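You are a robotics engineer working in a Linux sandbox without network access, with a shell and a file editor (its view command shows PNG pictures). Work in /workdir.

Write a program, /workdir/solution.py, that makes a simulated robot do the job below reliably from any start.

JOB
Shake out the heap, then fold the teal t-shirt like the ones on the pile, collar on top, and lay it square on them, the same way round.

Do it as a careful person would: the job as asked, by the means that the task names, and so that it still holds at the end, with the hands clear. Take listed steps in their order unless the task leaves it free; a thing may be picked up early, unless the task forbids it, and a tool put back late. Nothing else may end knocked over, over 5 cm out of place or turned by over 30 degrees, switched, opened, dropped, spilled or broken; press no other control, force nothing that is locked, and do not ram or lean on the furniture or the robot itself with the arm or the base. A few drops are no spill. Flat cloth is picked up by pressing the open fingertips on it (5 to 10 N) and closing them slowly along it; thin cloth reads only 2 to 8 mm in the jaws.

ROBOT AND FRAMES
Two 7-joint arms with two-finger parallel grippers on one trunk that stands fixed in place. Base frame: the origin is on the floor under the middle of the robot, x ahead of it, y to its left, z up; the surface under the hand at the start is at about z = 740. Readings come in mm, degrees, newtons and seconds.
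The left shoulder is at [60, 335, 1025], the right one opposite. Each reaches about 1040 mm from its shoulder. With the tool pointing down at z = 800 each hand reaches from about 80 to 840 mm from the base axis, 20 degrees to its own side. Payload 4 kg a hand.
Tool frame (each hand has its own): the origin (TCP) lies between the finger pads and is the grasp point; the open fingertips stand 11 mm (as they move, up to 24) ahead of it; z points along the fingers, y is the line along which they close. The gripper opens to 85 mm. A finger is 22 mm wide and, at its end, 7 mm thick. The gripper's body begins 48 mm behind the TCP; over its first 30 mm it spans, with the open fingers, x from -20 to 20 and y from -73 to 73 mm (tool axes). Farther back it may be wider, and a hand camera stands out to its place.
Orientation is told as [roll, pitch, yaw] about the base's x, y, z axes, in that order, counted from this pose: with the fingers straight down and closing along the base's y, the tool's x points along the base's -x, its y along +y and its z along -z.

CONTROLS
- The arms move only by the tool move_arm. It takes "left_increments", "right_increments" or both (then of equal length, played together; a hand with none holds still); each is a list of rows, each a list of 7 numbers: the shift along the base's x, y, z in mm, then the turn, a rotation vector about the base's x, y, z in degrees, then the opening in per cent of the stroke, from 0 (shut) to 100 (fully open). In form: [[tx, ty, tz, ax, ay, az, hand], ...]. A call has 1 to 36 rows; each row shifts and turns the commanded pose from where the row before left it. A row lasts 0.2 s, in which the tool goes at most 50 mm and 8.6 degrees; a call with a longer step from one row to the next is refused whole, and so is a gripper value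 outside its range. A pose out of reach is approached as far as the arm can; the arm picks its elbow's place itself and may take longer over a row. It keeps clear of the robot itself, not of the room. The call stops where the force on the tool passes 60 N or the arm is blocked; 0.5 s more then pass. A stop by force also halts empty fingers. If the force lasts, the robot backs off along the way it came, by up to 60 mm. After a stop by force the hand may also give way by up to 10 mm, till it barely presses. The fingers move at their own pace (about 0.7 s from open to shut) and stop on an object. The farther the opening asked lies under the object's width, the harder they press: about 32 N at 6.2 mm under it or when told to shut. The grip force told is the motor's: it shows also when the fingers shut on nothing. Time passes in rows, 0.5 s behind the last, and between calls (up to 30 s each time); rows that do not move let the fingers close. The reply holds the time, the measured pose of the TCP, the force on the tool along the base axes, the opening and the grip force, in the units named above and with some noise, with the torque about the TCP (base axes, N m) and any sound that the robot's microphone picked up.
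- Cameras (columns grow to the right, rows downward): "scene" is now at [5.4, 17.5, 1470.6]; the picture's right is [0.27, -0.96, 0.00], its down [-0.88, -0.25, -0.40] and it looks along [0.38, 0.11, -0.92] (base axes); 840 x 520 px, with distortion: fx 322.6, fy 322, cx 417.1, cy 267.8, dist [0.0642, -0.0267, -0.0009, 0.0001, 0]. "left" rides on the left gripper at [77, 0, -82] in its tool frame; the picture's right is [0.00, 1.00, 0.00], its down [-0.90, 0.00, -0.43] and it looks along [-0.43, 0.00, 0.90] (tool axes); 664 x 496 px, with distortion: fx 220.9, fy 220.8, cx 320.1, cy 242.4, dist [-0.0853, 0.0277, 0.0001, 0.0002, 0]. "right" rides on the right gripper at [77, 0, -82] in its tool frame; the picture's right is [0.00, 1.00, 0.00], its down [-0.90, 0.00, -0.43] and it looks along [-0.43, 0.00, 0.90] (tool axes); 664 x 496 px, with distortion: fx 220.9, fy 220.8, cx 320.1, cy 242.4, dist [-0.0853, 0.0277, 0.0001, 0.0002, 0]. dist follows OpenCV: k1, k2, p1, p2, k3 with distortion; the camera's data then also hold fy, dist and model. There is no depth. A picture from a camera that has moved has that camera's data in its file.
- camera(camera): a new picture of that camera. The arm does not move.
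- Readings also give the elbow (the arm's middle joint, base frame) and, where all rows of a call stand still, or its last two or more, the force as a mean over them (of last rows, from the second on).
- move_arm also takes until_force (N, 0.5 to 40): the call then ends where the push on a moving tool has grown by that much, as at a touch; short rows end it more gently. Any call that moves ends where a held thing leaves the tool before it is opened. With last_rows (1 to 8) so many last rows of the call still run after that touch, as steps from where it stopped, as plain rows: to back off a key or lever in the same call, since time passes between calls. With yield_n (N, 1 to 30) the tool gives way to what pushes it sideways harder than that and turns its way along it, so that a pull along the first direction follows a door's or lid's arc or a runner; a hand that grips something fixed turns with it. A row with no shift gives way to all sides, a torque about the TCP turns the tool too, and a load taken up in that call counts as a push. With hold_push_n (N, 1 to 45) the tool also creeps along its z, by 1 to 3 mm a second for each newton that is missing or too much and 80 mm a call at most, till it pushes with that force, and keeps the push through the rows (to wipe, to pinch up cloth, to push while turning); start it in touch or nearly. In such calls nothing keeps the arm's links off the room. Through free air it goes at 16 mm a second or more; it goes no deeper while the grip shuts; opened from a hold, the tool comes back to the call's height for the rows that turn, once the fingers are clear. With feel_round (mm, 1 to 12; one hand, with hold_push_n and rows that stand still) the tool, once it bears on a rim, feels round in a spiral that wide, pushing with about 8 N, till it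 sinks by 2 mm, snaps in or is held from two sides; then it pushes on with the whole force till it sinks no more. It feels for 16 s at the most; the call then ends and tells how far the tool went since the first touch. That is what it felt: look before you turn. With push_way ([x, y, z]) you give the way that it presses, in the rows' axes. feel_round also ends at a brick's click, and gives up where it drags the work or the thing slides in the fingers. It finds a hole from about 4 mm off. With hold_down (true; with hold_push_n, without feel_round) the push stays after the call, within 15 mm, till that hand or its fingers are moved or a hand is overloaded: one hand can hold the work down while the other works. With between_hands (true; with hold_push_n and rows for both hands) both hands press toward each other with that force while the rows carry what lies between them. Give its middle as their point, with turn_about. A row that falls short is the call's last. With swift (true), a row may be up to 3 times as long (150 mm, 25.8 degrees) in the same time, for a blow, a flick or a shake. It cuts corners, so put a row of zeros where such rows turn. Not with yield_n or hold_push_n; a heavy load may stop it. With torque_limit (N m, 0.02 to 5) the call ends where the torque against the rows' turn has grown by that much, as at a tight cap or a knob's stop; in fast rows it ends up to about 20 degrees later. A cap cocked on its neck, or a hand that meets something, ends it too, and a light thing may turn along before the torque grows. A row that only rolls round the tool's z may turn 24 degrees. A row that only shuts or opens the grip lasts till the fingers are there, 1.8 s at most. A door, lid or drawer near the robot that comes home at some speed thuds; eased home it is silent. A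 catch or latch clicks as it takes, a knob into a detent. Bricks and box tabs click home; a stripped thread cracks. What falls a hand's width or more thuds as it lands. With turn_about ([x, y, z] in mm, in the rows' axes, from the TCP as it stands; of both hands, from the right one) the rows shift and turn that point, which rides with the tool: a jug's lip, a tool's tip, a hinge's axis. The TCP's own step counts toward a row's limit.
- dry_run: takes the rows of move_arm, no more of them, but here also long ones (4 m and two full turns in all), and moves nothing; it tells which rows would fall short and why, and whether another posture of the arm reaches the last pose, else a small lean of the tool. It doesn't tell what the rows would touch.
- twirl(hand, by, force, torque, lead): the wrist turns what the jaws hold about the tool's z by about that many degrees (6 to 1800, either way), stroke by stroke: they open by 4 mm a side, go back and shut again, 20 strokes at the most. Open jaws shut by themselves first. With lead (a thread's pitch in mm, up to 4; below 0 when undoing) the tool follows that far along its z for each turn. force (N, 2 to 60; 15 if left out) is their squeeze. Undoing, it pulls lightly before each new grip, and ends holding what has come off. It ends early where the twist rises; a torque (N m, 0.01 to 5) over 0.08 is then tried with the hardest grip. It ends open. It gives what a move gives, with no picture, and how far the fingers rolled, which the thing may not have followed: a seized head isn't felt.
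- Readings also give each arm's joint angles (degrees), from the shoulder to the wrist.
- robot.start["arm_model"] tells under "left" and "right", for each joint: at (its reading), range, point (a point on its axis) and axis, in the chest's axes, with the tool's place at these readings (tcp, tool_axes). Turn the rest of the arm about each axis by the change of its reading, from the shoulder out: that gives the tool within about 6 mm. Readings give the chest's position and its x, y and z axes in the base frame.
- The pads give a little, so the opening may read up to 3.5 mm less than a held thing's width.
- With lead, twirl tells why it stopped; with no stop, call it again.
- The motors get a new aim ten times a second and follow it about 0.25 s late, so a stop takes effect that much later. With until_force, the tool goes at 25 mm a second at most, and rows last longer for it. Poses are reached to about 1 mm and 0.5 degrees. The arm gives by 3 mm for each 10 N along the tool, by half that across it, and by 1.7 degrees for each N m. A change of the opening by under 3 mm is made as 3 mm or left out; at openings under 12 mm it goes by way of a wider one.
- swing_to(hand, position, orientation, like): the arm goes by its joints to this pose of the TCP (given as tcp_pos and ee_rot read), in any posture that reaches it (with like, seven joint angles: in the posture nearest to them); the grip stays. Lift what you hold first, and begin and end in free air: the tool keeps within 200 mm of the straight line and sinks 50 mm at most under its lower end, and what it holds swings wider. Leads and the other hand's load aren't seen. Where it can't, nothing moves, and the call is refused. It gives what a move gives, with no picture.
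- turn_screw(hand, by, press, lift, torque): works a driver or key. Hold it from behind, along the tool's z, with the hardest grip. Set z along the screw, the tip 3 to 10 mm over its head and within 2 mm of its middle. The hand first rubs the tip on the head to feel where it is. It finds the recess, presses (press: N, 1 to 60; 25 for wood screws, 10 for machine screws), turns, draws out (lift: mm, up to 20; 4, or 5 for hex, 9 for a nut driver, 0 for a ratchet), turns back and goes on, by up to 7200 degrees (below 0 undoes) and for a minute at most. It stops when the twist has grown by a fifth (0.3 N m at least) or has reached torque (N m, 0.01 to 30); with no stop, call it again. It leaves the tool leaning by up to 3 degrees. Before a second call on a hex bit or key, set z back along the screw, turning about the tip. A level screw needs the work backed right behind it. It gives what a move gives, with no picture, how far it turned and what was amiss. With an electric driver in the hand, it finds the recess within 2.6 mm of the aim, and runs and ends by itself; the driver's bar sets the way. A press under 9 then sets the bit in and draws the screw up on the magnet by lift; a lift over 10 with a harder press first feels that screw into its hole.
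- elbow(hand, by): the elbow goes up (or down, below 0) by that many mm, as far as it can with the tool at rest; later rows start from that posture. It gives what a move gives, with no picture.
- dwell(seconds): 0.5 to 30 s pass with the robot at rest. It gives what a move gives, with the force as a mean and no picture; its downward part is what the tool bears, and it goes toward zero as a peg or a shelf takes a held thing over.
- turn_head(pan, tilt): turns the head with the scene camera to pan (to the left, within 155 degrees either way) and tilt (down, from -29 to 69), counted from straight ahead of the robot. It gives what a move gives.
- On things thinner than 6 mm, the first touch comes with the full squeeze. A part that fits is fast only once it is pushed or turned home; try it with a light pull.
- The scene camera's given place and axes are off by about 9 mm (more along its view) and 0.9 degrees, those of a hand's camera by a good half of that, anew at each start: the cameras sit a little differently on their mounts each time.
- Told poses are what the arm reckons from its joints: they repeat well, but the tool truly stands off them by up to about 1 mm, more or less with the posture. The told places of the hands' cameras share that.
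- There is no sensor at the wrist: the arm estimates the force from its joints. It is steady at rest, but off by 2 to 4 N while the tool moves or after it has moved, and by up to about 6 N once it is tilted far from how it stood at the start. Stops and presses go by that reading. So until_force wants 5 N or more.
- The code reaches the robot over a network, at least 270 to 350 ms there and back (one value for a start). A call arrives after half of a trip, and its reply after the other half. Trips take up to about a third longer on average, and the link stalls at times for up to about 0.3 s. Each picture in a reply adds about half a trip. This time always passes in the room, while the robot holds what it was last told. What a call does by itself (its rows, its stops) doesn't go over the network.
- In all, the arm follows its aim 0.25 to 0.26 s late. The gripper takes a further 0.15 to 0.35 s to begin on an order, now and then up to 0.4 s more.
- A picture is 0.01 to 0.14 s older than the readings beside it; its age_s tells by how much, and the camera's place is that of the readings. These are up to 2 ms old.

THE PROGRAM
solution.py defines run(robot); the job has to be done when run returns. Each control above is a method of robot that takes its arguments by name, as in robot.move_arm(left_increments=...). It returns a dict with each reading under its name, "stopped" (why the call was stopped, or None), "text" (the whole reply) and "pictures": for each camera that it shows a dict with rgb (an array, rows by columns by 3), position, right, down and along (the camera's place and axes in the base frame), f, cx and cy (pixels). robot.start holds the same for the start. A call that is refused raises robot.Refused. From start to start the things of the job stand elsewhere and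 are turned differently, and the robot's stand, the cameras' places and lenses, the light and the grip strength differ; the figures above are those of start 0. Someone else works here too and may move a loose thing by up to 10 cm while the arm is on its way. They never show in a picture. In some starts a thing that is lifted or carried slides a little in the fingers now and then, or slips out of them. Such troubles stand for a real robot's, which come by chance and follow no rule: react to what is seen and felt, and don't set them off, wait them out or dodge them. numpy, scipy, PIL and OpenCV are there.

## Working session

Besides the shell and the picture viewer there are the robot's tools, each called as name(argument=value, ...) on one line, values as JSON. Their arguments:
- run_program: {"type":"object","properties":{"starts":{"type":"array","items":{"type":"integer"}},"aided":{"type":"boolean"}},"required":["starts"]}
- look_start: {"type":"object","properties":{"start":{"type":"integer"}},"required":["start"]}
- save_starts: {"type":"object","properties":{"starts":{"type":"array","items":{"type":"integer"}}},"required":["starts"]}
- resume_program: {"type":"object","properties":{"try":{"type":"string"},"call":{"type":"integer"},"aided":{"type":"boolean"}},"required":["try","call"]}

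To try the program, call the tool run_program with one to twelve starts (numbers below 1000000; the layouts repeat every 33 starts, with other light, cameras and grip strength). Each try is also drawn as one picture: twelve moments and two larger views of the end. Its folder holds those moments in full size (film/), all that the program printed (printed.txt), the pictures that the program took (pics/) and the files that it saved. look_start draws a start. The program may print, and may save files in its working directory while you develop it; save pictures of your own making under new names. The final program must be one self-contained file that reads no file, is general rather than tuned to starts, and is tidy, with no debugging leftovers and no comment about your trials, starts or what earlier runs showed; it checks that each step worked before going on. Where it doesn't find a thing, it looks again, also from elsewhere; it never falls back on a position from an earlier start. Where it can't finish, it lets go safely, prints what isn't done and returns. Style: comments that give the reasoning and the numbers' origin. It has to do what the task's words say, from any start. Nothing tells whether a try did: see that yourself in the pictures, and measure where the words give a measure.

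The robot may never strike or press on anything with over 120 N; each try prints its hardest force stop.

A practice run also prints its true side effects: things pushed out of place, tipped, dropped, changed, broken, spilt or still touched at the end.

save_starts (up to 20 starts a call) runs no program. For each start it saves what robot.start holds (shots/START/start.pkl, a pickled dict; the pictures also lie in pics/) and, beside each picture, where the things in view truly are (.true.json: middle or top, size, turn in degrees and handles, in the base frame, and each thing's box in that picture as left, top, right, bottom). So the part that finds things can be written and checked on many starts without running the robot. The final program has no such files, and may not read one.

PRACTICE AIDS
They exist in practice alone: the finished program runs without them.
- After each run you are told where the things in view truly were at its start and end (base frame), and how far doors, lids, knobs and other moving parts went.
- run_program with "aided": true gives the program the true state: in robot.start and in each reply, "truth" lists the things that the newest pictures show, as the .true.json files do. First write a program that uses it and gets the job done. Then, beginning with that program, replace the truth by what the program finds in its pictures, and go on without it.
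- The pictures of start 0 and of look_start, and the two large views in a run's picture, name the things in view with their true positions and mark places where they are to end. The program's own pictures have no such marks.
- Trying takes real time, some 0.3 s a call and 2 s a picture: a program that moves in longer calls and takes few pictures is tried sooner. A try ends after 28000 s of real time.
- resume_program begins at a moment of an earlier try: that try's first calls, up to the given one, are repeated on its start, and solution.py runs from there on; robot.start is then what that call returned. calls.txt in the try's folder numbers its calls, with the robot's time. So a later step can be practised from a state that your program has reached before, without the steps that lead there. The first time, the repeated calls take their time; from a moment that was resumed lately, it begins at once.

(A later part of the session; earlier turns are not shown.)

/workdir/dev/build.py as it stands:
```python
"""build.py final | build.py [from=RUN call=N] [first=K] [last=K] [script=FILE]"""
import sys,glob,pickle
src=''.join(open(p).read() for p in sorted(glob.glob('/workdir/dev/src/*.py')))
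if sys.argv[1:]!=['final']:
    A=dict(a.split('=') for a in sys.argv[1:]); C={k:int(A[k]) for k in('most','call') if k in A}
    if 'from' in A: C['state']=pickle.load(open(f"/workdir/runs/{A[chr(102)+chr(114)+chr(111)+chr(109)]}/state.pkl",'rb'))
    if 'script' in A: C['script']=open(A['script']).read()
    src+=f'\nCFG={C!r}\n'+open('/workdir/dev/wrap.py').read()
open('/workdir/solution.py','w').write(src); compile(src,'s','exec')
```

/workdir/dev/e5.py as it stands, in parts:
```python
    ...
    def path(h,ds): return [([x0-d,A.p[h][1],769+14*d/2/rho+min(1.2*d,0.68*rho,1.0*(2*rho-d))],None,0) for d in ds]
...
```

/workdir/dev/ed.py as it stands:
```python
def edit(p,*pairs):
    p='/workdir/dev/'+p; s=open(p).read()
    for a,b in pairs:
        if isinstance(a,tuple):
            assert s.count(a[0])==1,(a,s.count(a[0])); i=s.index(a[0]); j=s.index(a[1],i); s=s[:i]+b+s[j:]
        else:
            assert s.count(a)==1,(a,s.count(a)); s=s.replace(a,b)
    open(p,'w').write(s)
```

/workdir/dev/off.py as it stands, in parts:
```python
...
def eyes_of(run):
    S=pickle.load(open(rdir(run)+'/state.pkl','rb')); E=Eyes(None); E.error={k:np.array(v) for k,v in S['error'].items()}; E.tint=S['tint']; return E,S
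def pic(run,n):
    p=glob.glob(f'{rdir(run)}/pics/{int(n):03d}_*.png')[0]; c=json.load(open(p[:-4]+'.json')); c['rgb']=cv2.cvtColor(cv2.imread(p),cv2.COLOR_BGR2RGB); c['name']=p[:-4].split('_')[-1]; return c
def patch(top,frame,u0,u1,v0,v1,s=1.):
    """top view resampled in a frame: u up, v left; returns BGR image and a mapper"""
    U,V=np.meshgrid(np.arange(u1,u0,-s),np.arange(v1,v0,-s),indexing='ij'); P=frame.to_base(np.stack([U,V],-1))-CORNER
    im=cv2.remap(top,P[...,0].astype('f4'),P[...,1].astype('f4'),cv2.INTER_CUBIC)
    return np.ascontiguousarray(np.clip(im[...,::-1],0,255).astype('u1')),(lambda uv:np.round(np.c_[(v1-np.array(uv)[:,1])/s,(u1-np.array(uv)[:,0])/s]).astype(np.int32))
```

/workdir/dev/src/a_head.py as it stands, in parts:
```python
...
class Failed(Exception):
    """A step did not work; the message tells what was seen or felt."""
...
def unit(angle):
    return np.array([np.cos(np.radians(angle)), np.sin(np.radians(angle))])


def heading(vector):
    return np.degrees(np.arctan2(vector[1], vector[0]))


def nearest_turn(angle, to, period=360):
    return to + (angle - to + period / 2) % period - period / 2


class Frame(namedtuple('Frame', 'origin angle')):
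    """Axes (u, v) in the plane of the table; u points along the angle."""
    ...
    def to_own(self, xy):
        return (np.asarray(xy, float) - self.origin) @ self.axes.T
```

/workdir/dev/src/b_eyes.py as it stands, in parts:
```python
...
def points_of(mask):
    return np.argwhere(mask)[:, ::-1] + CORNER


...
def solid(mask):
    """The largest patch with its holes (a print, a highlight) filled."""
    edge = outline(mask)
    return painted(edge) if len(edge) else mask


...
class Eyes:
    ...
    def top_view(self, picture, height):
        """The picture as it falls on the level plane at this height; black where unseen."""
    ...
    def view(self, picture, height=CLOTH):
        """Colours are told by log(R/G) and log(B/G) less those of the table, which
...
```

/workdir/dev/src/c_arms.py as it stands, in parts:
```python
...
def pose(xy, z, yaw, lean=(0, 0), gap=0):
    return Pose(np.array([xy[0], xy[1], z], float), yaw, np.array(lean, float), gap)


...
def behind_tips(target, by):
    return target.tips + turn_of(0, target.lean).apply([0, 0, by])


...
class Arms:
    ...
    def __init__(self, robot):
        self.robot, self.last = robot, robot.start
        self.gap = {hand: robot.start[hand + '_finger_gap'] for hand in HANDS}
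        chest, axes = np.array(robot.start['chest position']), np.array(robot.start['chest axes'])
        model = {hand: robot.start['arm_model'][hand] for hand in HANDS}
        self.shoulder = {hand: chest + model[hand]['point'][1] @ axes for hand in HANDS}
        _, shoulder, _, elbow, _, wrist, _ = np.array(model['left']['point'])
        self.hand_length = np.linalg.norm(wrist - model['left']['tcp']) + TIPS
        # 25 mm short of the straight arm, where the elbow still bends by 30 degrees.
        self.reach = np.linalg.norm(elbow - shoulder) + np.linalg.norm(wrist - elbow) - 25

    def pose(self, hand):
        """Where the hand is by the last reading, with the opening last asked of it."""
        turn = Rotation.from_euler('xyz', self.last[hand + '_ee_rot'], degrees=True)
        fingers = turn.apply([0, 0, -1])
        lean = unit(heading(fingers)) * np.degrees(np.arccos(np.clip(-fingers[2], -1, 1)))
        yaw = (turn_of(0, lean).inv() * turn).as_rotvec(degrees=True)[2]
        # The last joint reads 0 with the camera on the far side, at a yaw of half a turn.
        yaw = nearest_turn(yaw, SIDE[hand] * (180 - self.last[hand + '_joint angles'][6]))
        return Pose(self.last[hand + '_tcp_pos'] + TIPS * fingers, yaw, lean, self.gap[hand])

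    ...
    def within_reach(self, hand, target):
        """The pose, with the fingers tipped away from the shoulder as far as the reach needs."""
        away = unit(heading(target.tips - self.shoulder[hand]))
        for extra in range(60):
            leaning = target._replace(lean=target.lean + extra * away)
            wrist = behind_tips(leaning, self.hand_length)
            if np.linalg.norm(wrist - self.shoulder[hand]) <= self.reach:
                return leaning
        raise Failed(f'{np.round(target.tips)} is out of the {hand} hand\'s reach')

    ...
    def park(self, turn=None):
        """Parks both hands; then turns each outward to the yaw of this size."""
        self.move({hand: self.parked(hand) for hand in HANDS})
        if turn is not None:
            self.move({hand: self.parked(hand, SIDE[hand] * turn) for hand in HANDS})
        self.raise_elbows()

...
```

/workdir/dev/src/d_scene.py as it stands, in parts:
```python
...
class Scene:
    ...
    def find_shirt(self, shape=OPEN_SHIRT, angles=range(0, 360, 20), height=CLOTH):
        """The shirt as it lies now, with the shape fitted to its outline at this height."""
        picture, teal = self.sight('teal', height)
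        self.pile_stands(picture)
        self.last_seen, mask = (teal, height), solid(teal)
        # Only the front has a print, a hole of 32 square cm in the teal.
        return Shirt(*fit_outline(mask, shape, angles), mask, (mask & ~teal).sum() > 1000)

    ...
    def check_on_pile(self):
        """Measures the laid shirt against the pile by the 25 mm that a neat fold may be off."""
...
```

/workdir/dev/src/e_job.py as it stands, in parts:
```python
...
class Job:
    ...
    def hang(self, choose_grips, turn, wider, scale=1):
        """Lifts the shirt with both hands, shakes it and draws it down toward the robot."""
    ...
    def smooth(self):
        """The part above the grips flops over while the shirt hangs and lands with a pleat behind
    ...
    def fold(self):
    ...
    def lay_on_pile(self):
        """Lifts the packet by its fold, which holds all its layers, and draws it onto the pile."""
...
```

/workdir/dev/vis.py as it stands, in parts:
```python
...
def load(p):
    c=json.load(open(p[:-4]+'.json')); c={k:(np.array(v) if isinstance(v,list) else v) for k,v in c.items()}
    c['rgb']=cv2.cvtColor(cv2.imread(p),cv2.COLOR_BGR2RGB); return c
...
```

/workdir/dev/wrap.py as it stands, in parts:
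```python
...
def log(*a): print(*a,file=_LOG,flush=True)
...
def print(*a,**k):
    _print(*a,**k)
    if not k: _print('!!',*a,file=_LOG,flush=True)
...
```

View /workdir/dev/s.jpg

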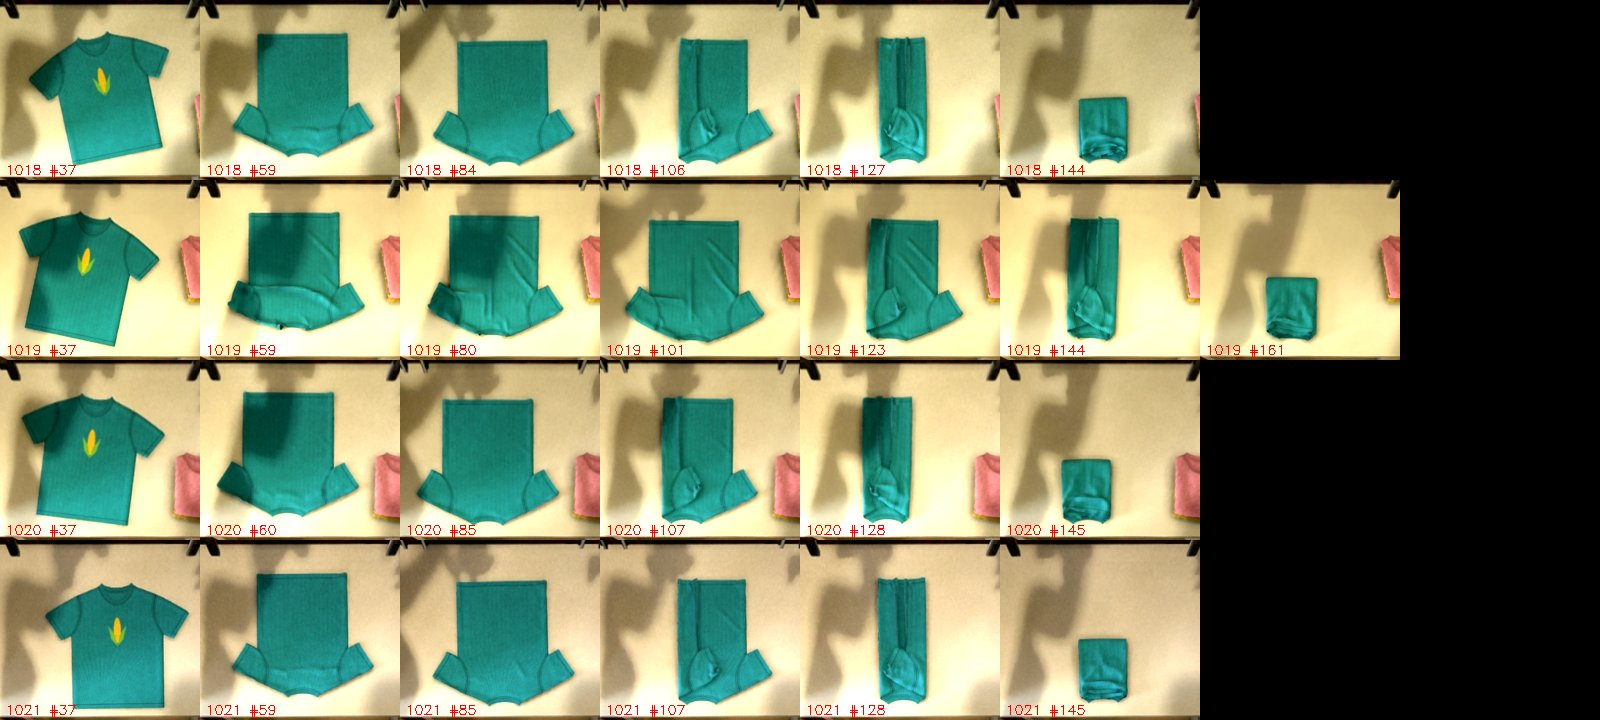

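```bash
cd /workdir/dev; python3 - <<'EOF'
import pickle,glob,numpy as np
s=pickle.load(open(sorted(glob.glob('/workdir/shots/*/start.pkl'))[0],'rb'))
m=s['arm_model']['right']; print(m['range'],m['at']); P=np.array(m['point']); print(P.round()); 
a,b=np.linalg.norm(P[3]-P[1]),np.linalg.norm(P[5]-P[3]); print(a,b,np.linalg.norm(P[5]-P[1]),np.linalg.norm(P[5]-m['tcp']))
for j in (m['at'][3],125,130,135,140,145): print(j,np.sqrt(a*a+b*b+2*a*b*np.cos(np.radians(j))))
EOF
for s in 1019 1021; do grep -A2 -E '^#(4[1-9]|50) ' ../runs/047_start$s/log.txt | grep -v '^--' | cut -c1-110; done; cat hg.py | head -20
```

```text
[[-175.0, 175.0], [-126.0, 126.0], [-175.0, 175.0], [2.0, 145.0], [-175.0, 175.0], [-117.0, 117.0], [-175.0, 175.0]] [-26.67, 33.37, -62.13, 90.93, 30.33, 74.29, 140.02]
[[  60. -330. -128.]
 [  58. -335.    0.]
 [ 158. -392.  176.]
 [ 259. -440.  354.]
 [ 410. -306.  301.]
 [ 488. -240.  272.]
 [ 488. -240.  105.]]
420.8259735330033 314.37843437487885 517.7059203833775 309.50006462034867
90.93 521.1848639111611
125 352.3656746575653
130 325.3436406662638
135 298.04330299448935
140 270.61978655728075
145 243.27545122992126
#41 72s 65r move_arm move<set_down<pinch   
    l p[679, 225, 770] r[0, 0, 106] f[0, 0, 1] gap38.8 gf0 j[5, 59, -10, 62, 10, 59, 58] el[421, 303, 1240] 
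    r p[603, -142, 769] r[0, 0, -130] f[1, 0, 0] gap38.8 gf0 j[15, 53, -8, 77, 8, 50, 25] el[386, -250, 1279]
#42 73s 71r move_arm press<set_down<pinch   
    l p[680, 225, 765] r[0, 0, 106] f[-2, 1, 6] gap39.6 gf2 j[5, 60, -10, 62, 10, 59, 58] el[423, 303, 1237] 
    r p[603, -142, 764] r[0, 0, -130] f[0, 0, 7] gap39.2 gf1 j[15, 53, -8, 78, 8, 50, 25] el[388, -250, 1276]
#43 0s 73r camera take<undisturbed<set_down scene 
#44 76s 89r move_arm sweep_shut<pinch<take_hold   
    l p[666, 220, 767] r[0, 0, 106] f[1, 1, 8] gap2.8 gf8 j[6, 58, -10, 67, 10, 56, 57] el[414, 300, 1250] 
    r p[592, -132, 766] r[0, 0, -130] f[3, 0, 6] gap4.1 gf10 j[16, 52, -8, 80, 8, 48, 24] el[381, -244, 1283]
#45 78s 102r move_arm move<carry<hang   
    l p[662, 219, 802] r[0, 0, 106] f[0, 1, 0] gap2.4 gf7 j[6, 55, -10, 66, 10, 60, 58] el[402, 303, 1268] 
    r p[589, -132, 802] r[0, 0, -130] f[1, 1, -1] gap4.1 gf10 j[16, 49, -8, 79, 8, 53, 24] el[367, -250, 1301]
#46 82s 146r move_arm move<carry<hang   
    l p[561, 217, 1197] r[-27, -13, 65] f[0, 0, -2] gap2.4 gf6 j[-2, 8, -24, 78, 14, 67, 95] el[118, 338, 1442
    r p[561, -150, 1198] r[27, -14, -65] f[1, 2, -1] gap3.6 gf9 j[9, 12, -24, 74, 21, 70, 84] el[145, -322, 14
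#47 86s 182r move_arm move<carry<hang   
    l p[545, 217, 1003] r[-14, -7, 63] f[0, 0, 1] gap2.4 gf7 j[-2, 20, -24, 95, 16, 53, 91] el[199, 341, 1422]
    r p[545, -150, 1002] r[14, -7, -63] f[0, 1, 0] gap3.2 gf9 j[7, 23, -24, 90, 20, 56, 81] el[222, -317, 1413
#48 89s 205r move_arm move<carry<hang   
    l p[356, 217, 772] r[0, 0, 62] f[-1, -1, 0] gap2.4 gf7 j[10, 33, -15, 130, 24, 20, 73] el[287, 297, 1378] 
    r p[357, -149, 773] r[0, 0, -62] f[1, 1, 0] gap3.2 gf9 j[19, 35, -17, 124, 25, 24, 61] el[290, -256, 1370]
#49 92s 216r move_arm move<release<hang   
    l p[350, 217, 842] r[0, 0, 62] f[0, 0, 0] gap24.4 gf0 j[2, 23, -24, 127, 17, 33, 79] el[220, 330, 1414] 
    r p[350, -150, 843] r[0, 0, -62] f[0, 2, 0] gap24.4 gf0 j[13, 26, -25, 122, 19, 36, 67] el[236, -295, 1406
#50 93s 216r move_arm move<withdraw<hang   
    l p[350, 217, 842] r[0, 0, 62] f[0, 0, 0] gap24.4 gf0 j[2, 23, -24, 127, 17, 33, 80] el[220, 330, 1414] 
    r p[350, -150, 843] r[0, 0, -62] f[0, 2, 0] gap24.4 gf0 j[13, 26, -25, 122, 19, 36, 67] el[236, -295, 1405
#41 76s 73r move_arm move<set_down<pinch   
    l p[605, 138, 770] r[0, 0, 119] f[-1, -3, -1] gap39.2 gf0 j[15, 53, -9, 76, 9, 51, 36] el[387, 249, 1276] 
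    r p[611, -237, 768] r[0, 0, -117] f[-1, 0, 2] gap39.2 gf0 j[3, 52, -11, 81, 12, 48, 44] el[390, -317, 1285
#42 78s 81r move_arm press<set_down<pinch   
    l p[606, 138, 764] r[0, 0, 119] f[-1, -2, 7] gap39.6 gf1 j[15, 54, -9, 76, 9, 51, 36] el[390, 249, 1273] 
    r p[611, -237, 765] r[0, 0, -117] f[-1, 0, 5] gap39.2 gf0 j[3, 52, -11, 81, 12, 48, 45] el[392, -318, 1284
#43 0s 84r camera take<undisturbed<set_down scene 
#44 81s 103r move_arm sweep_shut<pinch<take_hold   
    l p[591, 129, 766] r[0, 1, 118] f[0, -2, 7] gap3.2 gf32 j[16, 52, -9, 79, 9, 48, 35] el[382, 246, 1282] 
    r p[596, -229, 766] r[0, 0, -117] f[1, -2, 6] gap4.0 gf8 j[4, 51, -11, 84, 12, 46, 43] el[384, -312, 1293]
#45 82s 122r move_arm move<carry<hang   
    l p[590, 130, 801] r[0, 0, 119] f[1, -2, 0] gap3.2 gf32 j[16, 50, -9, 78, 8, 53, 35] el[369, 250, 1299] 
    r p[595, -230, 802] r[0, 0, -117] f[-2, 0, 0] gap4.0 gf8 j[4, 47, -12, 83, 11, 51, 44] el[368, -316, 1311]
#46 87s 175r move_arm move<carry<hang   
    l p[557, 182, 1200] r[-27, -13, 65] f[-2, -3, -1] gap3.2 gf31 j[5, 9, -22, 76, 17, 68, 89] el[126, 330, 14
    r p[559, -182, 1197] r[27, -13, -65] f[-1, -1, 1] gap4.0 gf7 j[1, 10, -28, 77, 19, 68, 88] el[130, -335, 1
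#47 92s 222r move_arm move<carry<hang   
    l p[545, 183, 1001] r[-13, -7, 63] f[-1, -3, 2] gap2.8 gf32 j[4, 21, -23, 93, 18, 55, 86] el[210, 326, 141
    r p[544, -183, 1003] r[13, -7, -63] f[0, 0, 0] gap3.6 gf6 j[0, 22, -27, 92, 19, 56, 84] el[214, -335, 1416
#48 96s 252r move_arm move<carry<hang   
    l p[354, 183, 772] r[0, 0, 62] f[0, -1, 0] gap2.8 gf32 j[15, 34, -15, 128, 24, 21, 68] el[287, 274, 1375] 
    r p[354, -182, 772] r[0, 0, -62] f[-1, -1, 1] gap3.6 gf7 j[14, 34, -17, 128, 28, 22, 63] el[290, -279, 137
#49 99s 268r move_arm move<release<hang   
    l p[348, 183, 842] r[0, 0, 62] f[0, -2, -1] gap24.0 gf0 j[8, 24, -24, 125, 17, 34, 74] el[226, 312, 1411] 
    r p[348, -183, 843] r[0, 0, -62] f[-1, 0, 1] gap23.6 gf0 j[6, 24, -27, 125, 20, 35, 70] el[230, -318, 1410
#50 100s 269r move_arm move<withdraw<hang   
    l p[348, 183, 842] r[0, 0, 62] f[-1, -1, -1] gap24.0 gf0 j[8, 24, -24, 125, 17, 34, 74] el[226, 312, 1411]
    r p[348, -182, 842] r[0, 0, -62] f[-1, 0, 1] gap23.6 gf0 j[6, 24, -27, 125, 20, 35, 70] el[231, -317, 1409
"""hg.py RUN... : strip, packet (top views), hanging in the middle, hanging over the pile"""
exec(open('/workdir/dev/off.py').read())
import re
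rows=[]
for run in sys.argv[1:]:
    d=rdir(run); E,S=eyes_of(run); T=open(d+'/log.txt').read()
    cams=[l for l in T.split('\n') if re.match(r'#\d+ .* camera .* scene',l)]
    fs=sorted(glob.glob(d+'/pics/*_scene.png'))[-len(cams):]; r=[]
    L=[f for l,f in zip(cams,fs) if 'find_shirt' in l][-2:]
    for f,w,h in zip(L,(260,260),(480,300)):
        c=pic(run,os.path.basename(f)[:3]); k=solid(E.view(c,750).teal); s=h/300
        im,mp=patch(E.top_view(c,750),Frame(points_of(k).mean(0),0),-h/2,h/2,-w/2,w/2,s); r.append(cv2.resize(im,(int(w/s),300)))
    for f in [f for l,f in zip(cams,fs) if 'take<lay_on' in l][-2:]:
        im=cv2.imread(f); x=im.astype('f4')+4; m=(np.log(x[...,2]/x[...,1])<-.45)&(x[...,1]>40); cy,cx=np.median(np.argwhere(m),0).astype(int); cx=min(cx,740); cy=max(cy,75)
        r.append(cv2.resize(im[cy-75:cy+75,cx-100:cx+100],(400,300),interpolation=cv2.INTER_CUBIC))
    im=(255*(np.hstack(r)/255.)**.75).astype('u1'); cv2.putText(im,run,(5,20),0,.6,(0,0,255),2); rows.append(im)
cv2.imwrite('/workdir/dev/s.jpg',np.vstack(rows),[1,88])
```

View /workdir/runs/047_start1019/film.png

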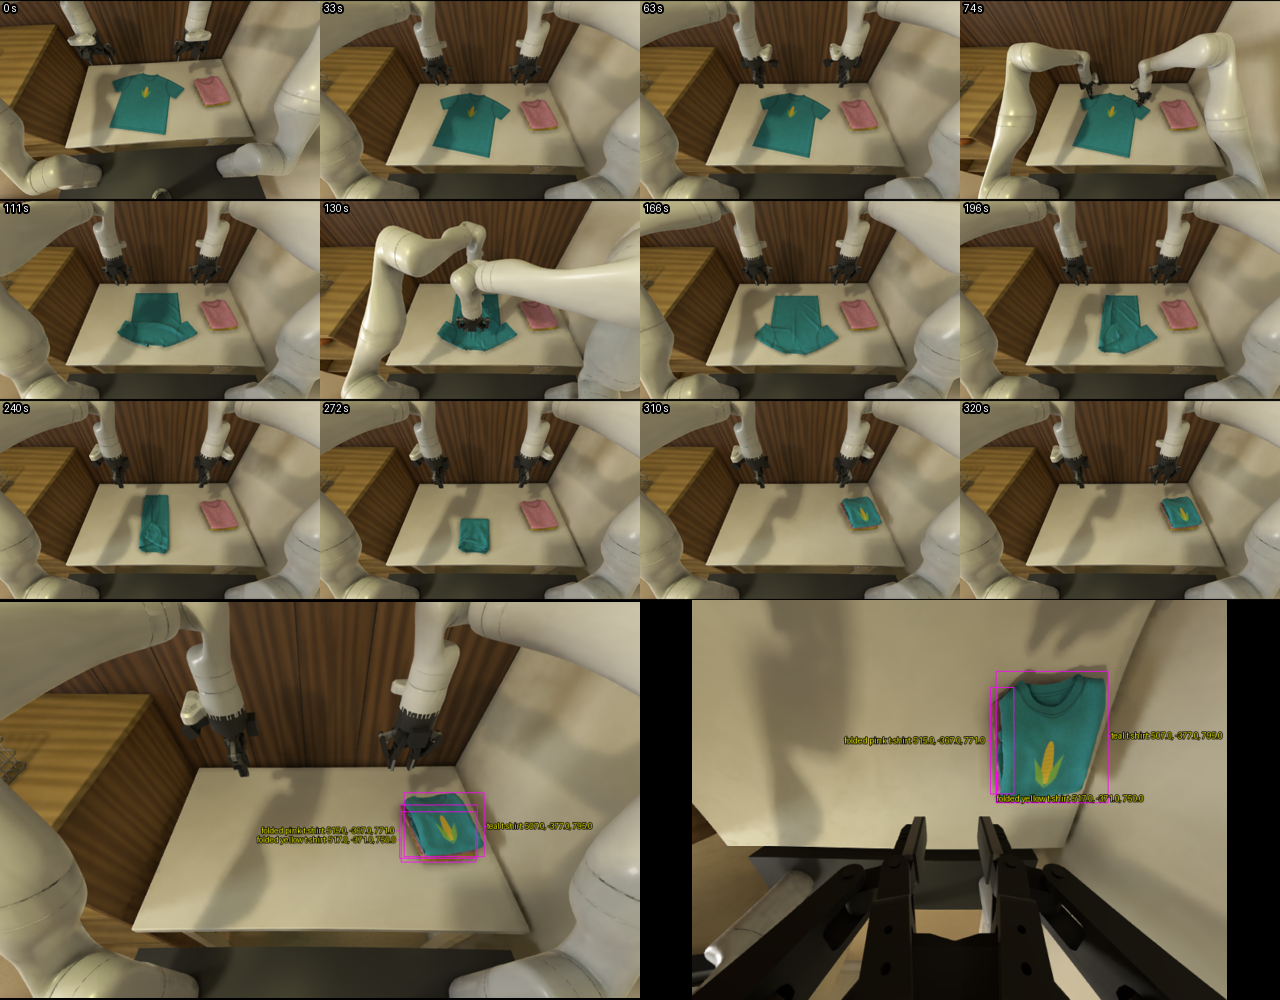

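```bash
cd /workdir/dev; ls ../runs/042_start1004; python3 end.py 042; diff <(sed -n '/def fold_hem/,/withdraw/p' old/v042/d_job.py) <(sed -n '/def fold_hem/,/withdraw/p' src/e_job.py)
```

```text
calls.txt
film
film.png
log.txt
pics
printed.txt
solution.py
state.pkl
042_start1004    u -113..114 v -99..88 rect 227x187 turn -1.0 fill 0.92 []
042_start1005    u -122..113 v -105..92 rect 231x190 turn -3.2 fill 0.92 []
042_start1006    u -121..116 v -94..96 rect 232x187 turn 3.8 fill 0.92 []
042_start1007    u -114..121 v -102..85 rect 236x183 turn -1.9 fill 0.92 []
042_start1009    u -112..122 v -103..91 rect 233x193 turn -3.0 fill 0.90 []
042_start1010    u -111..119 v -97..92 rect 229x189 turn -1.3 fill 0.91 []
042_start1011    u -119..120 v -94..89 rect 236x183 turn -2.4 fill 0.93 []
042_start1012    u -117..118 v -106..89 rect 235x195 turn -2.1 fill 0.88 []
042_start1013    u -115..121 v -95..90 rect 236x184 turn -0.8 fill 0.91 []
042_start1014    u -121..119 v -97..95 rect 240x192 turn -0.7 fill 0.90 []
042_start1016    u -116..118 v -103..86 rect 231x187 turn -5.6 fill 0.89 []
042_start1017    u -115..112 v -100..92 rect 228x192 turn -0.7 fill 0.90 []
2c2,4
<         """Folds the hem up to just short of the neck."""
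---
>         """Folds the hem up to just short of the neck, where it stays hidden."""
>         depth = 38      # the hem's four layers need a deep grip
> 
4,5c6,8
<             inward = unit(shirt.frame.angle)
<             # The hands stand as near each other as their bodies allow, leaning apart.
---
>             inward, across = shirt.frame.axes
>             # The hands stand as near each other as their bodies allow, leaning apart.  Leaning
>             # ahead keeps the outer finger on the table while the inner one is on the cloth.
7c10
<                                inward, 38, 270, 6 * SIDE[hand] * unit(shirt.frame.angle + 90) + 8 * inward)
---
>                                inward, depth, 270, 6 * SIDE[hand] * across + 8 * inward, TABLE + 3)
11,12c14,15
<         shirt, grips = self.take_hold(lambda: self.expect('a strip', shape, 25, height=CLOTH + 4), hem,
<                                       force=9, thickness=3, margin=16)
---
>         shirt, grips = self.take_hold(lambda: self.scene.expect('a strip', shape, 25, CLOTH + 4), hem,
>                                       force=9, margin=16)
16,18c19,21
<         # The hem lands 26 mm past the fingers.  It is to lie 18 mm short of the neck, since
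<         # turning the packet over moves it on by as much.
<         length = (neck - (held['left'].tips + held['right'].tips)[:2] / 2) @ way - 38 - 14
---
>         # The hem lands past the fingers by the grip's depth; 11 mm short of the neck, it makes
>         # the packet as long as those on the pile.
>         length = (neck - (held['left'].tips + held['right'].tips)[:2] / 2) @ way - depth - 11
20a24
>             """Low enough for the strip to stay slack; it ends above the folded sleeves."""
22,23c26,27
<             height = min(1.2 * gone, 0.34 * length, length - gone)
<             return {hand: pose(now.tips[:2] + way * gone, TABLE + 7 + 14 * part + height, now.yaw, grips[hand].lean)
---
>             height = 7 + 21 * part + min(1.2 * gone, 0.34 * length, length - gone)
>             return {hand: pose(now.tips[:2] + way * gone, TABLE + height, now.yaw, grips[hand].lean)
```

View /workdir/dev/s.jpg

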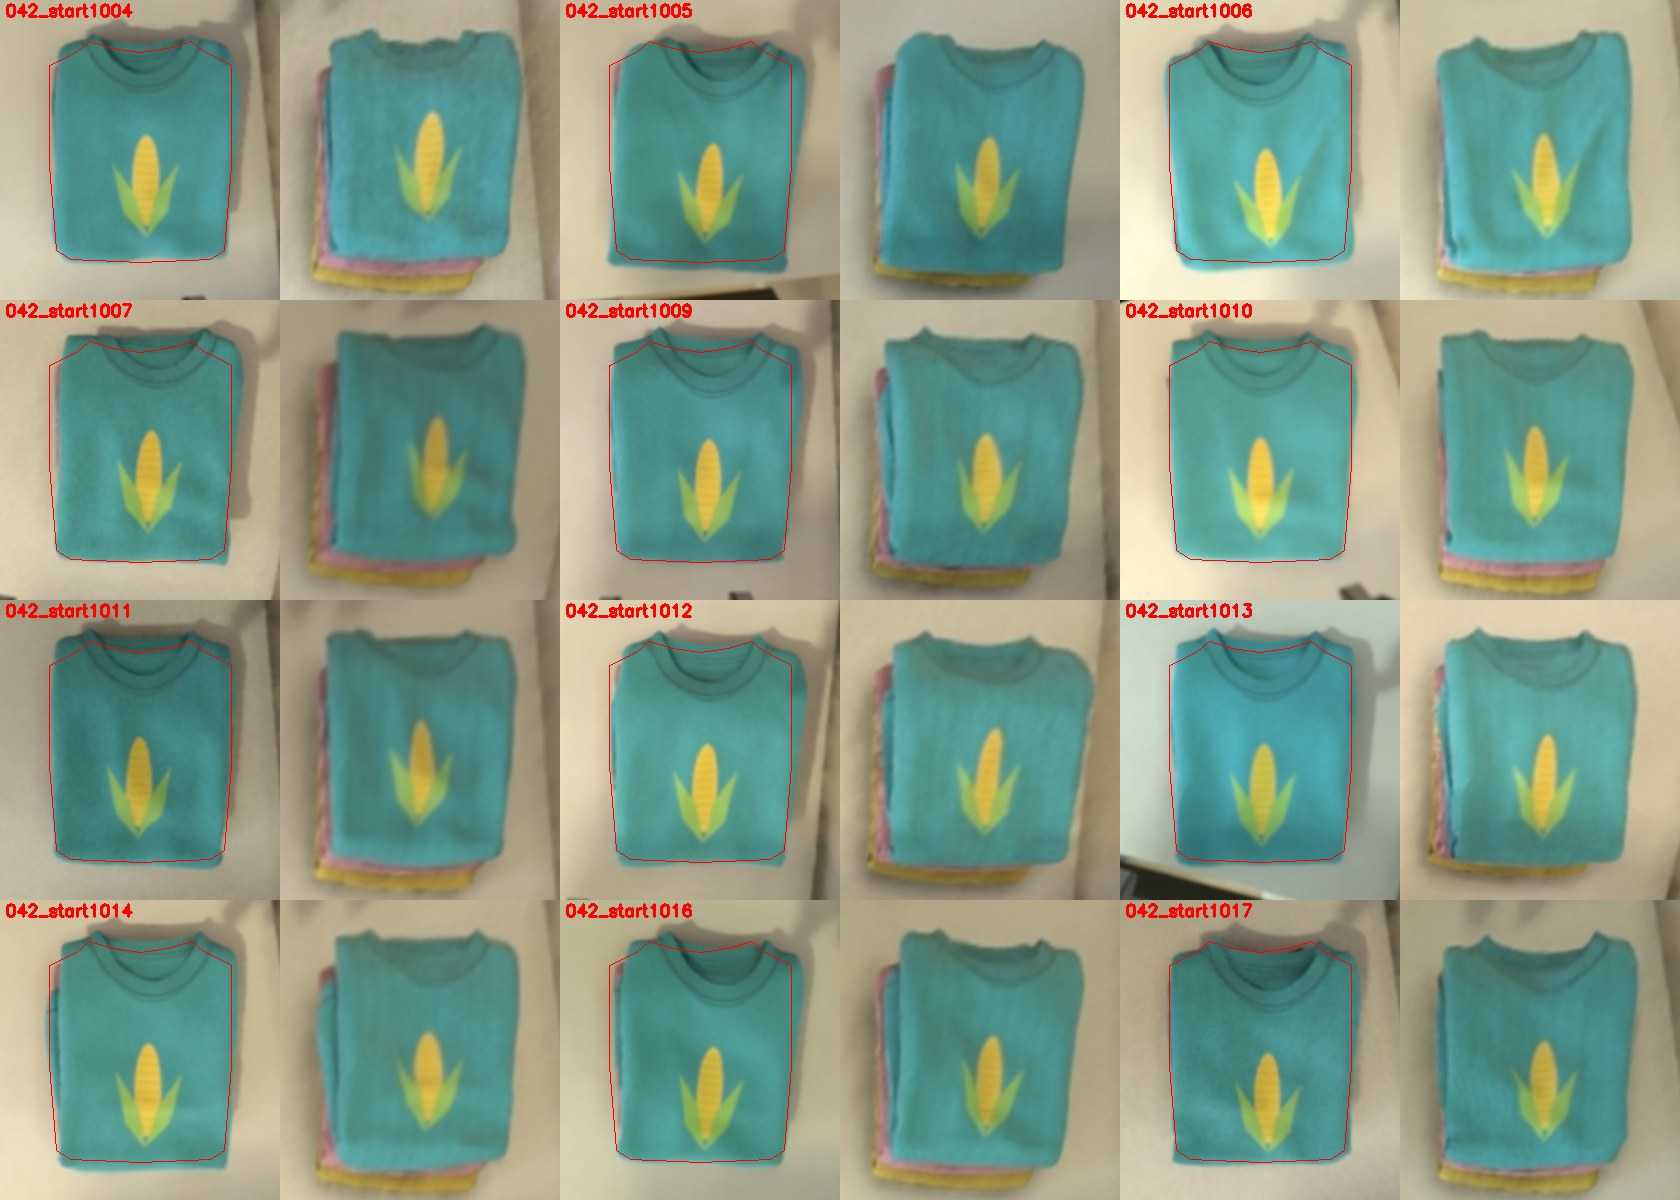

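```bash
cd /workdir/dev; cat off.py; cat > t6.py <<'EOF'
exec(open('/workdir/dev/off.py').read())
import re
R=[]
for d in sum([sorted(glob.glob(f'/workdir/runs/{a}*')) for a in sys.argv[1:]],[]):
    run=os.path.basename(d); T=open(d+'/log.txt').read()
    if 'lay_on_pile done' not in T: continue
    E,S=eyes_of(run); F=Frame(np.array(S['pile'][0]),S['pile'][1]); last=lambda n:pic(run,os.path.basename(sorted(glob.glob(f'{d}/pics/*_{n}.png'))[-1])[:3])
    sh=[(float(a),float(b),nearest_turn(float(c),180)) for a,b,c in re.findall(r'shirt \[(-?\d+), (-?\d+)\] (-?[\d.]+)',T)]
    t=E.view(last('right'),800).teal; k=solid(t); uv=F.to_own(points_of(k)); pr=F.to_own(points_of(k&~t))
    def side(lo,hi): q=uv[(uv[:,0]>lo)&(uv[:,0]<hi),1]; return np.percentile(q,[0.3,99.7])
    top,bot=side(50,85),side(-100,-60)
    r=[sh[-4][2]-180,sh[-2][2]-180,sh[-1][2]-180,S['pile'][0][1],S['pile'][1],S['table'][3]-S['pile'][0][1],*top,*bot,pr[:,1].mean(),top.mean(),bot.mean()]; R.append(r)
    print(run,' '.join(f'{x:7.1f}' for x in r))
R=np.array(R); print('open strip packet piley pilea wall top- top+ bot- bot+ print topmid botmid'); print(R.mean(0).round(1)); print(R.std(0).round(1))
print([round(np.corrcoef(x,R[:,-2])[0,1],2) for x in list(R.T[:6])+[R[:,2]-R[:,1],R[:,2]-R[:,0]]])
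EOF
python3 t6.py 041 042 047
```

```text
import pickle,json,glob,time,sys,os
exec(''.join(open(p).read() for p in sorted(glob.glob('/workdir/dev/src/*.py'))))
if os.path.exists('/workdir/dev/s.jpg'): os.remove('/workdir/dev/s.jpg')
def rdir(run): return f'/workdir/runs/{run}' if os.path.isdir(f'/workdir/runs/{run}') else sorted(glob.glob(f'/workdir/runs/{run}*'))[0]
def eyes_of(run):
    S=pickle.load(open(rdir(run)+'/state.pkl','rb')); E=Eyes(None); E.error={k:np.array(v) for k,v in S['error'].items()}; E.tint=S['tint']; return E,S
def pic(run,n):
    p=glob.glob(f'{rdir(run)}/pics/{int(n):03d}_*.png')[0]; c=json.load(open(p[:-4]+'.json')); c['rgb']=cv2.cvtColor(cv2.imread(p),cv2.COLOR_BGR2RGB); c['name']=p[:-4].split('_')[-1]; return c
def patch(top,frame,u0,u1,v0,v1,s=1.):
    """top view resampled in a frame: u up, v left; returns BGR image and a mapper"""
    U,V=np.meshgrid(np.arange(u1,u0,-s),np.arange(v1,v0,-s),indexing='ij'); P=frame.to_base(np.stack([U,V],-1))-CORNER
    im=cv2.remap(top,P[...,0].astype('f4'),P[...,1].astype('f4'),cv2.INTER_CUBIC)
    return np.ascontiguousarray(np.clip(im[...,::-1],0,255).astype('u1')),(lambda uv:np.round(np.c_[(v1-np.array(uv)[:,1])/s,(u1-np.array(uv)[:,0])/s]).astype(np.int32))
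041_start10     0.7     2.1     1.2  -422.8     7.2  -213.2  -107.5    91.6   -91.5    91.2    -1.4    -7.9    -0.2
041_start11     0.4     0.9     0.9  -430.0     1.7  -206.0   -98.7    95.9   -93.0    89.5    -2.3    -1.4    -1.8
041_start12     1.1     2.5     3.1  -445.0     2.6  -197.0   -99.8    80.2   -94.8    86.8    -9.0    -9.8    -4.0
041_start13     0.5     1.1     1.0  -363.6     4.1  -169.4   -99.6   106.0   -85.6    92.8     1.7     3.2     3.6
041_start2     0.3     0.3     0.5  -407.3   -12.1  -176.7  -101.4    90.3   -91.0    90.2     0.1    -5.5    -0.4
041_start25     0.9     1.1     2.5  -512.5    11.4  -173.5  -109.3    90.4   -93.9    85.6    -0.3    -9.4    -4.2
041_start3     0.0     0.3    -0.3  -405.3   -10.1  -179.7  -101.9    87.3   -90.3    90.3    -1.2    -7.3     0.0
041_start5    -1.3    -1.4     4.1  -393.4    11.4  -198.6   -91.5   105.3   -90.4    92.8     0.9     6.9     1.2
041_start6     0.0    -0.2    -0.7  -455.8    -8.8  -184.2   -95.6    95.7   -92.6    92.6     0.3     0.0     0.0
041_start7     0.4    -0.1    -0.4  -419.8    -9.7  -168.2  -105.4    87.0   -94.9    88.1    -3.5    -9.2    -3.4
041_start8     0.1     0.4     2.7  -424.0     0.4  -167.0  -104.4    91.6   -91.6    83.6    -7.6    -6.4    -4.0
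041_start9     0.2     0.4    -1.6  -377.8    16.2  -206.2   -86.3    99.2   -88.0    91.0     6.1     6.5     1.5
042_start1004     1.8     2.2    -5.7  -424.6    -5.4  -162.4   -96.7    85.3   -86.4    86.9    -4.7    -5.7     0.2
042_start1005    -1.1    -1.9   -10.7  -375.6    -6.4  -215.4  -103.5    82.8   -86.7    89.1    -8.4   -10.3     1.2
042_start1006    -0.5    -1.3    -0.9  -342.8    -8.4  -196.2   -89.9    94.8   -91.7    84.8    -7.3     2.4    -3.4
042_start1007     0.8     0.8    -2.4  -391.0    12.1  -202.0  -100.5    79.5   -86.9    83.8    -8.4   -10.5    -1.5
042_start1009     0.0    -0.6    -3.2  -414.9    -2.7  -172.1  -100.7    88.2   -86.7    84.2    -6.9    -6.2    -1.2
042_start1010     1.3     0.6     1.4  -396.5   -18.3  -189.5   -94.5    90.5   -84.1    85.8    -0.0    -2.0     0.8
042_start1011     0.6    -0.1     0.0  -414.3    -4.6  -174.7   -92.6    87.3   -82.2    86.4     1.5    -2.6     2.1
042_start1012    -1.9    -2.0    -1.8  -429.7     5.6  -158.3  -104.2    84.0   -87.7    84.9    -4.3   -10.1    -1.4
042_start1013     0.9     0.2    -2.6  -376.1    14.8  -209.9   -93.2    86.7   -84.2    83.2    -2.2    -3.2    -0.5
042_start1014     1.2     0.9     3.4  -399.4    -7.7  -193.6   -95.8    87.9   -89.0    80.5    -6.8    -3.9    -4.2
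042_start1016     0.3    -0.6     1.8  -386.6    -1.9  -202.4  -101.6    82.7   -85.9    80.4    -7.9    -9.5    -2.8
042_start1017     0.4     0.5    -3.5  -354.7    -8.8  -181.3   -97.7    90.1   -88.3    86.6    -6.7    -3.8    -0.9
047_start1018     1.0     0.6     0.9  -416.3     7.2  -217.7   -88.7    87.6   -83.8    82.0    -2.4    -0.6    -0.9
047_start1019    -1.1    -1.9     0.0  -369.2     8.9  -170.8  -107.8    80.2   -92.5    83.9    -8.1   -13.8    -4.3
047_start1021     1.2     0.8     0.9  -490.6     2.0  -145.4   -98.5    95.6   -84.2    83.6     0.1    -1.4    -0.3
open strip packet piley pilea wall top- top+ bot- bot+ print topmid botmid
[ 3.000e-01  2.000e-01 -3.000e-01 -4.089e+02  0.000e+00 -1.864e+02
 -9.880e+01  8.980e+01 -8.880e+01  8.670e+01 -3.300e+00 -4.500e+00
 -1.100e+00]
[ 0.9  1.2  3.  37.6  9.  19.   5.9  6.7  3.6  3.6  4.   5.2  2.1]
[np.float64(0.06), np.float64(0.04), np.float64(0.21), np.float64(0.2), np.float64(0.08), np.float64(-0.16), np.float64(0.2), np.float64(0.2)]
```

```bash
cd /workdir/dev; for d in ../runs/041* ../runs/042* ../runs/047*; do echo $(basename $d) $(grep '   shirt' $d/log.txt | awk '{print $6"/"int($8/1000)}'); done
```

```text
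041_start10 2/158 9/153 5/155 6/118 4/80 5/39
041_start11 3/157 10/152 6/154 5/117 5/81 6/40
041_start12 3/160 16/152 9/152 8/154 9/119 8/81 8/40
041_start13 3/157 9/152 6/153 5/116 4/78 6/39
041_start2 3/156 10/150 9/151 7/153 6/116 5/79 7/39
041_start25 3/156 10/152 6/154 6/116 5/79 5/39
041_start3 3/157 10/151 9/152 7/153 5/116 5/79 4/39
041_start5 3/159 18/149 14/150 11/153 12/118 10/80 8/40
041_start6 2/158 9/152 5/155 5/117 5/81 5/40
041_start7 2/159 8/154 5/156 4/119 5/82 6/40
041_start8 2/159 9/154 5/156 6/118 4/79 10/39
041_start9 3/157 13/150 9/151 7/153 5/115 5/78 6/39
042_start1004 2/158 18/148 16/147 13/150 10/114 10/75 8/38
042_start1005 2/158 29/144 23/145 20/146 19/146 15/149 12/114 11/76 8/39
042_start1006 2/159 13/151 8/152 7/154 5/118 5/77 7/40
042_start1007 3/160 19/150 11/150 10/152 10/115 9/75 7/39
042_start1009 3/157 9/153 6/155 4/115 4/74 4/38
042_start1010 3/157 11/151 8/152 7/154 6/113 4/75 6/38
042_start1011 3/158 9/152 8/153 6/154 6/114 4/76 3/38
042_start1012 3/157 9/152 6/154 5/115 4/75 4/38
042_start1013 3/157 11/152 7/153 6/114 5/74 5/37
042_start1014 2/159 8/154 5/156 4/115 4/74 4/37
042_start1016 2/158 9/153 5/155 5/115 4/75 3/38
042_start1017 3/158 10/152 7/154 5/117 5/76 6/38
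047_start1018 3/156 3/156 10/152 10/152 6/154 7/114 6/73 10/37
047_start1019 3/158 2/158 21/147 21/147 20/148 13/151 13/114 11/75 11/38
047_start1020 2/159 2/159 9/154 9/154 5/156 6/117 6/76 10/37
047_start1021 3/157 3/157 9/153 8/153 6/154 5/114 4/74 8/36
```

```bash
cd /workdir/dev; cat > pk2.py <<'EOF'
"""pk2.py RUNGLOB... : the packet before it is lifted"""
exec(open('/workdir/dev/off.py').read())
import re
ims=[]
for d in sum([sorted(glob.glob(f'/workdir/runs/{a}*')) for a in sys.argv[1:]],[]):
    run=os.path.basename(d); E,S=eyes_of(run)
    cams=[l for l in open(d+'/log.txt') if re.match(r'#\d+ .* camera .* scene',l)]
    fs=sorted(glob.glob(d+'/pics/*_scene.png'))[-len(cams):]
    f=[f for l,f in zip(cams,fs) if 'find_shirt' in l][-1]
    c=pic(run,os.path.basename(f)[:3]); k=solid(E.view(c,750).teal); top=E.top_view(c,750)
    im,mp=patch(top,Frame(points_of(k).mean(0),0),-135,135,-115,115,1.); g=np.median(top[k][:,1]); im=np.clip((im.astype('f4')*(130/g)-130)*1.5+130,0,255).astype('u1')
    cv2.putText(im,run,(5,14),0,.5,(0,0,255),1); ims.append(im)
n=min(6,len(ims))
while len(ims)%n: ims.append(ims[0]*0)
cv2.imwrite('/workdir/dev/s.jpg',np.vstack([np.hstack(ims[i:i+n]) for i in range(0,len(ims),n)]),[1,88])
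EOF
python3 pk2.py 042_start100 042_start101[0-2] 047; grep -n "a packet" -B12 old/v042/d_job.py | grep -n "shape"
```

```text
2:327-    def lay_on_pile(self, shape):
13:338:        shirt, grips = self.take_hold(lambda: self.expect('a packet', shape, 25, height=CLOTH + 8), fold_end,
```

View /workdir/dev/s.jpg

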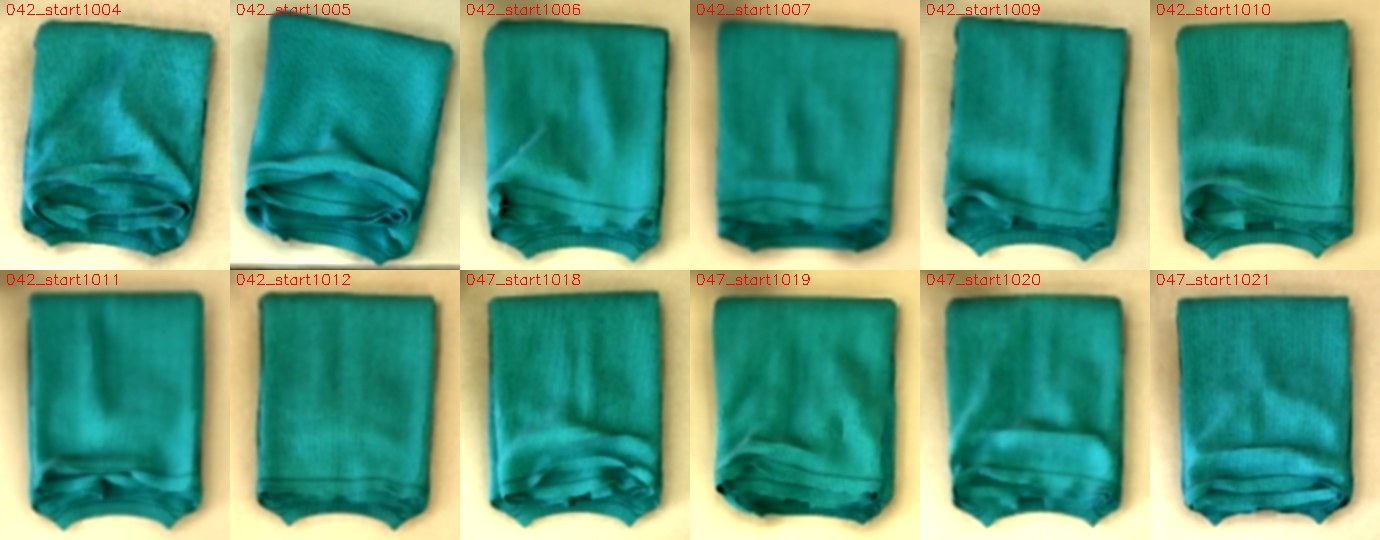

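```bash
cd /workdir/dev; cat > t7.py <<'EOF'
exec(open('/workdir/dev/off.py').read())
import re
for d in sum([sorted(glob.glob(f'/workdir/runs/{a}*')) for a in sys.argv[1:]],[]):
    run=os.path.basename(d); T=open(d+'/log.txt').read(); E,S=eyes_of(run); F=Frame(np.array(S['pile'][0]),S['pile'][1])
    m=re.findall(r'(\[\[.*\]\]) neck (\[.*?\]) c (\[.*?\]) top ([\d.]+)',T)[-1]; c=np.array(eval(m[0])+[eval(m[1]),eval(m[2])])
    print(f'{run:14s}',*[f'({u:4.0f},{v:4.0f},{z})' for (u,v),z in zip(F.to_own(c[:,:2]),c[:,2])],m[3])
EOF
python3 t7.py 041
```

```text
041_start10    (  70,  44,794) (  91, -62,787) (  54,  22,795) (  23, -42,800) ( 104,  -3,783) (  -8,  -3,794) 814.0
041_start11    (  94,  66,787) (  80, -47,796) (  31,  37,796) (  24, -53,800) ( 107, -10,783) (  -7,  -3,794) 814.0
041_start12    (  80,  32,791) (  83, -40,787) (  32,  39,805) (  17, -40,795) (  96,  -5,783) ( -10,  -5,794) 817.0
041_start13    (  85,  82,786) (  91, -63,786) (  45,  34,790) (  31, -35,799) ( 100,   2,783) (  -9,   0,793) 811.0
041_start2     (  64,  33,794) (  71, -74,784) (  33,  26,792) (  32, -43,807) (  98,  -4,783) ( -12,  -4,795) 816.0
041_start25    (  81,  52,788) (  81, -96,784) (  48,   6,793) (  23, -48,799) ( 103,   3,783) ( -10,  -9,794) 813.0
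041_start3     (  77,  34,792) (  66, -63,786) (  43,  32,797) (  23, -48,796) ( 106,  -6,783) ( -11,  -6,794) 812.0
041_start5     (  76,  57,789) (  74, -35,787) (  41,  42,793) (  41, -20,804) ( 110,   3,783) (  -7,   4,794) 811.0
041_start6     (  77,  48,787) (  70, -59,792) (  26,  41,798) (  38, -39,808) ( 110,  -3,783) (  -6,   1,795) 815.0
041_start7     (  64,  38,798) (  82, -78,785) (  31,  31,796) (  22, -36,794) (  94,  -5,783) ( -16,  -4,793) 812.0
041_start8     (  88,  56,785) (  85, -47,786) (  39,  41,791) (  24, -53,801) ( 110, -11,783) (  -6,  -5,794) 816.0
041_start9     (  82,  55,786) (  63, -49,799) (  35,  43,787) (  22, -44,805) ( 103,  10,783) (  -9,   4,794) 815.0
```

```bash
cd /workdir/dev; cat > p48.py <<'EOF'
from ed import edit
edit('src/c_arms.py',
(("        # 25 mm short of the straight arm","    def pose(self, hand):"),
'''        # From shoulder to wrist with the elbow bent by 138 and by 30 degrees.  Nearer to its
        # limit of 145 the arm swings the elbow out, against the wall.
        upper, fore = np.linalg.norm(elbow - shoulder), np.linalg.norm(wrist - elbow)
        self.nearest, self.farthest = [np.linalg.norm(upper * unit(0) + fore * unit(bend))
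                                       for bend in (138, 30)]

'''),
(('        """The pose, with the fingers tipped away from the shoulder','        raise Failed(f\'{np.round(target.tips)} is out'),
'''        """The pose, with the fingers tipped from or to the shoulder as far as the reach needs."""
        away = unit(heading(target.tips - self.shoulder[hand]))
        for extra in sorted(range(-30, 60), key=abs):
            leaning = target._replace(lean=target.lean + extra * away)
            wrist = behind_tips(leaning, self.hand_length)
            if self.nearest <= np.linalg.norm(wrist - self.shoulder[hand]) <= self.farthest:
                return leaning
'''))
EOF
python3 p48.py; cat > h2.py <<'EOF'
out=[]
for k in range(3):
    j.arms.park(90); j.hang(shoulder_grips,62,4); s=j.scene.find_shirt(); out.append((round(s.misfit),int(s.mask.sum()/1000),bool(s.face_up)))
print(out)
j.smooth(); j.fold(); j.lay_on_pile(); print(j.scene.check_on_pile())
EOF
python3 build.py script=h2.py
```

```text
(no output)
```

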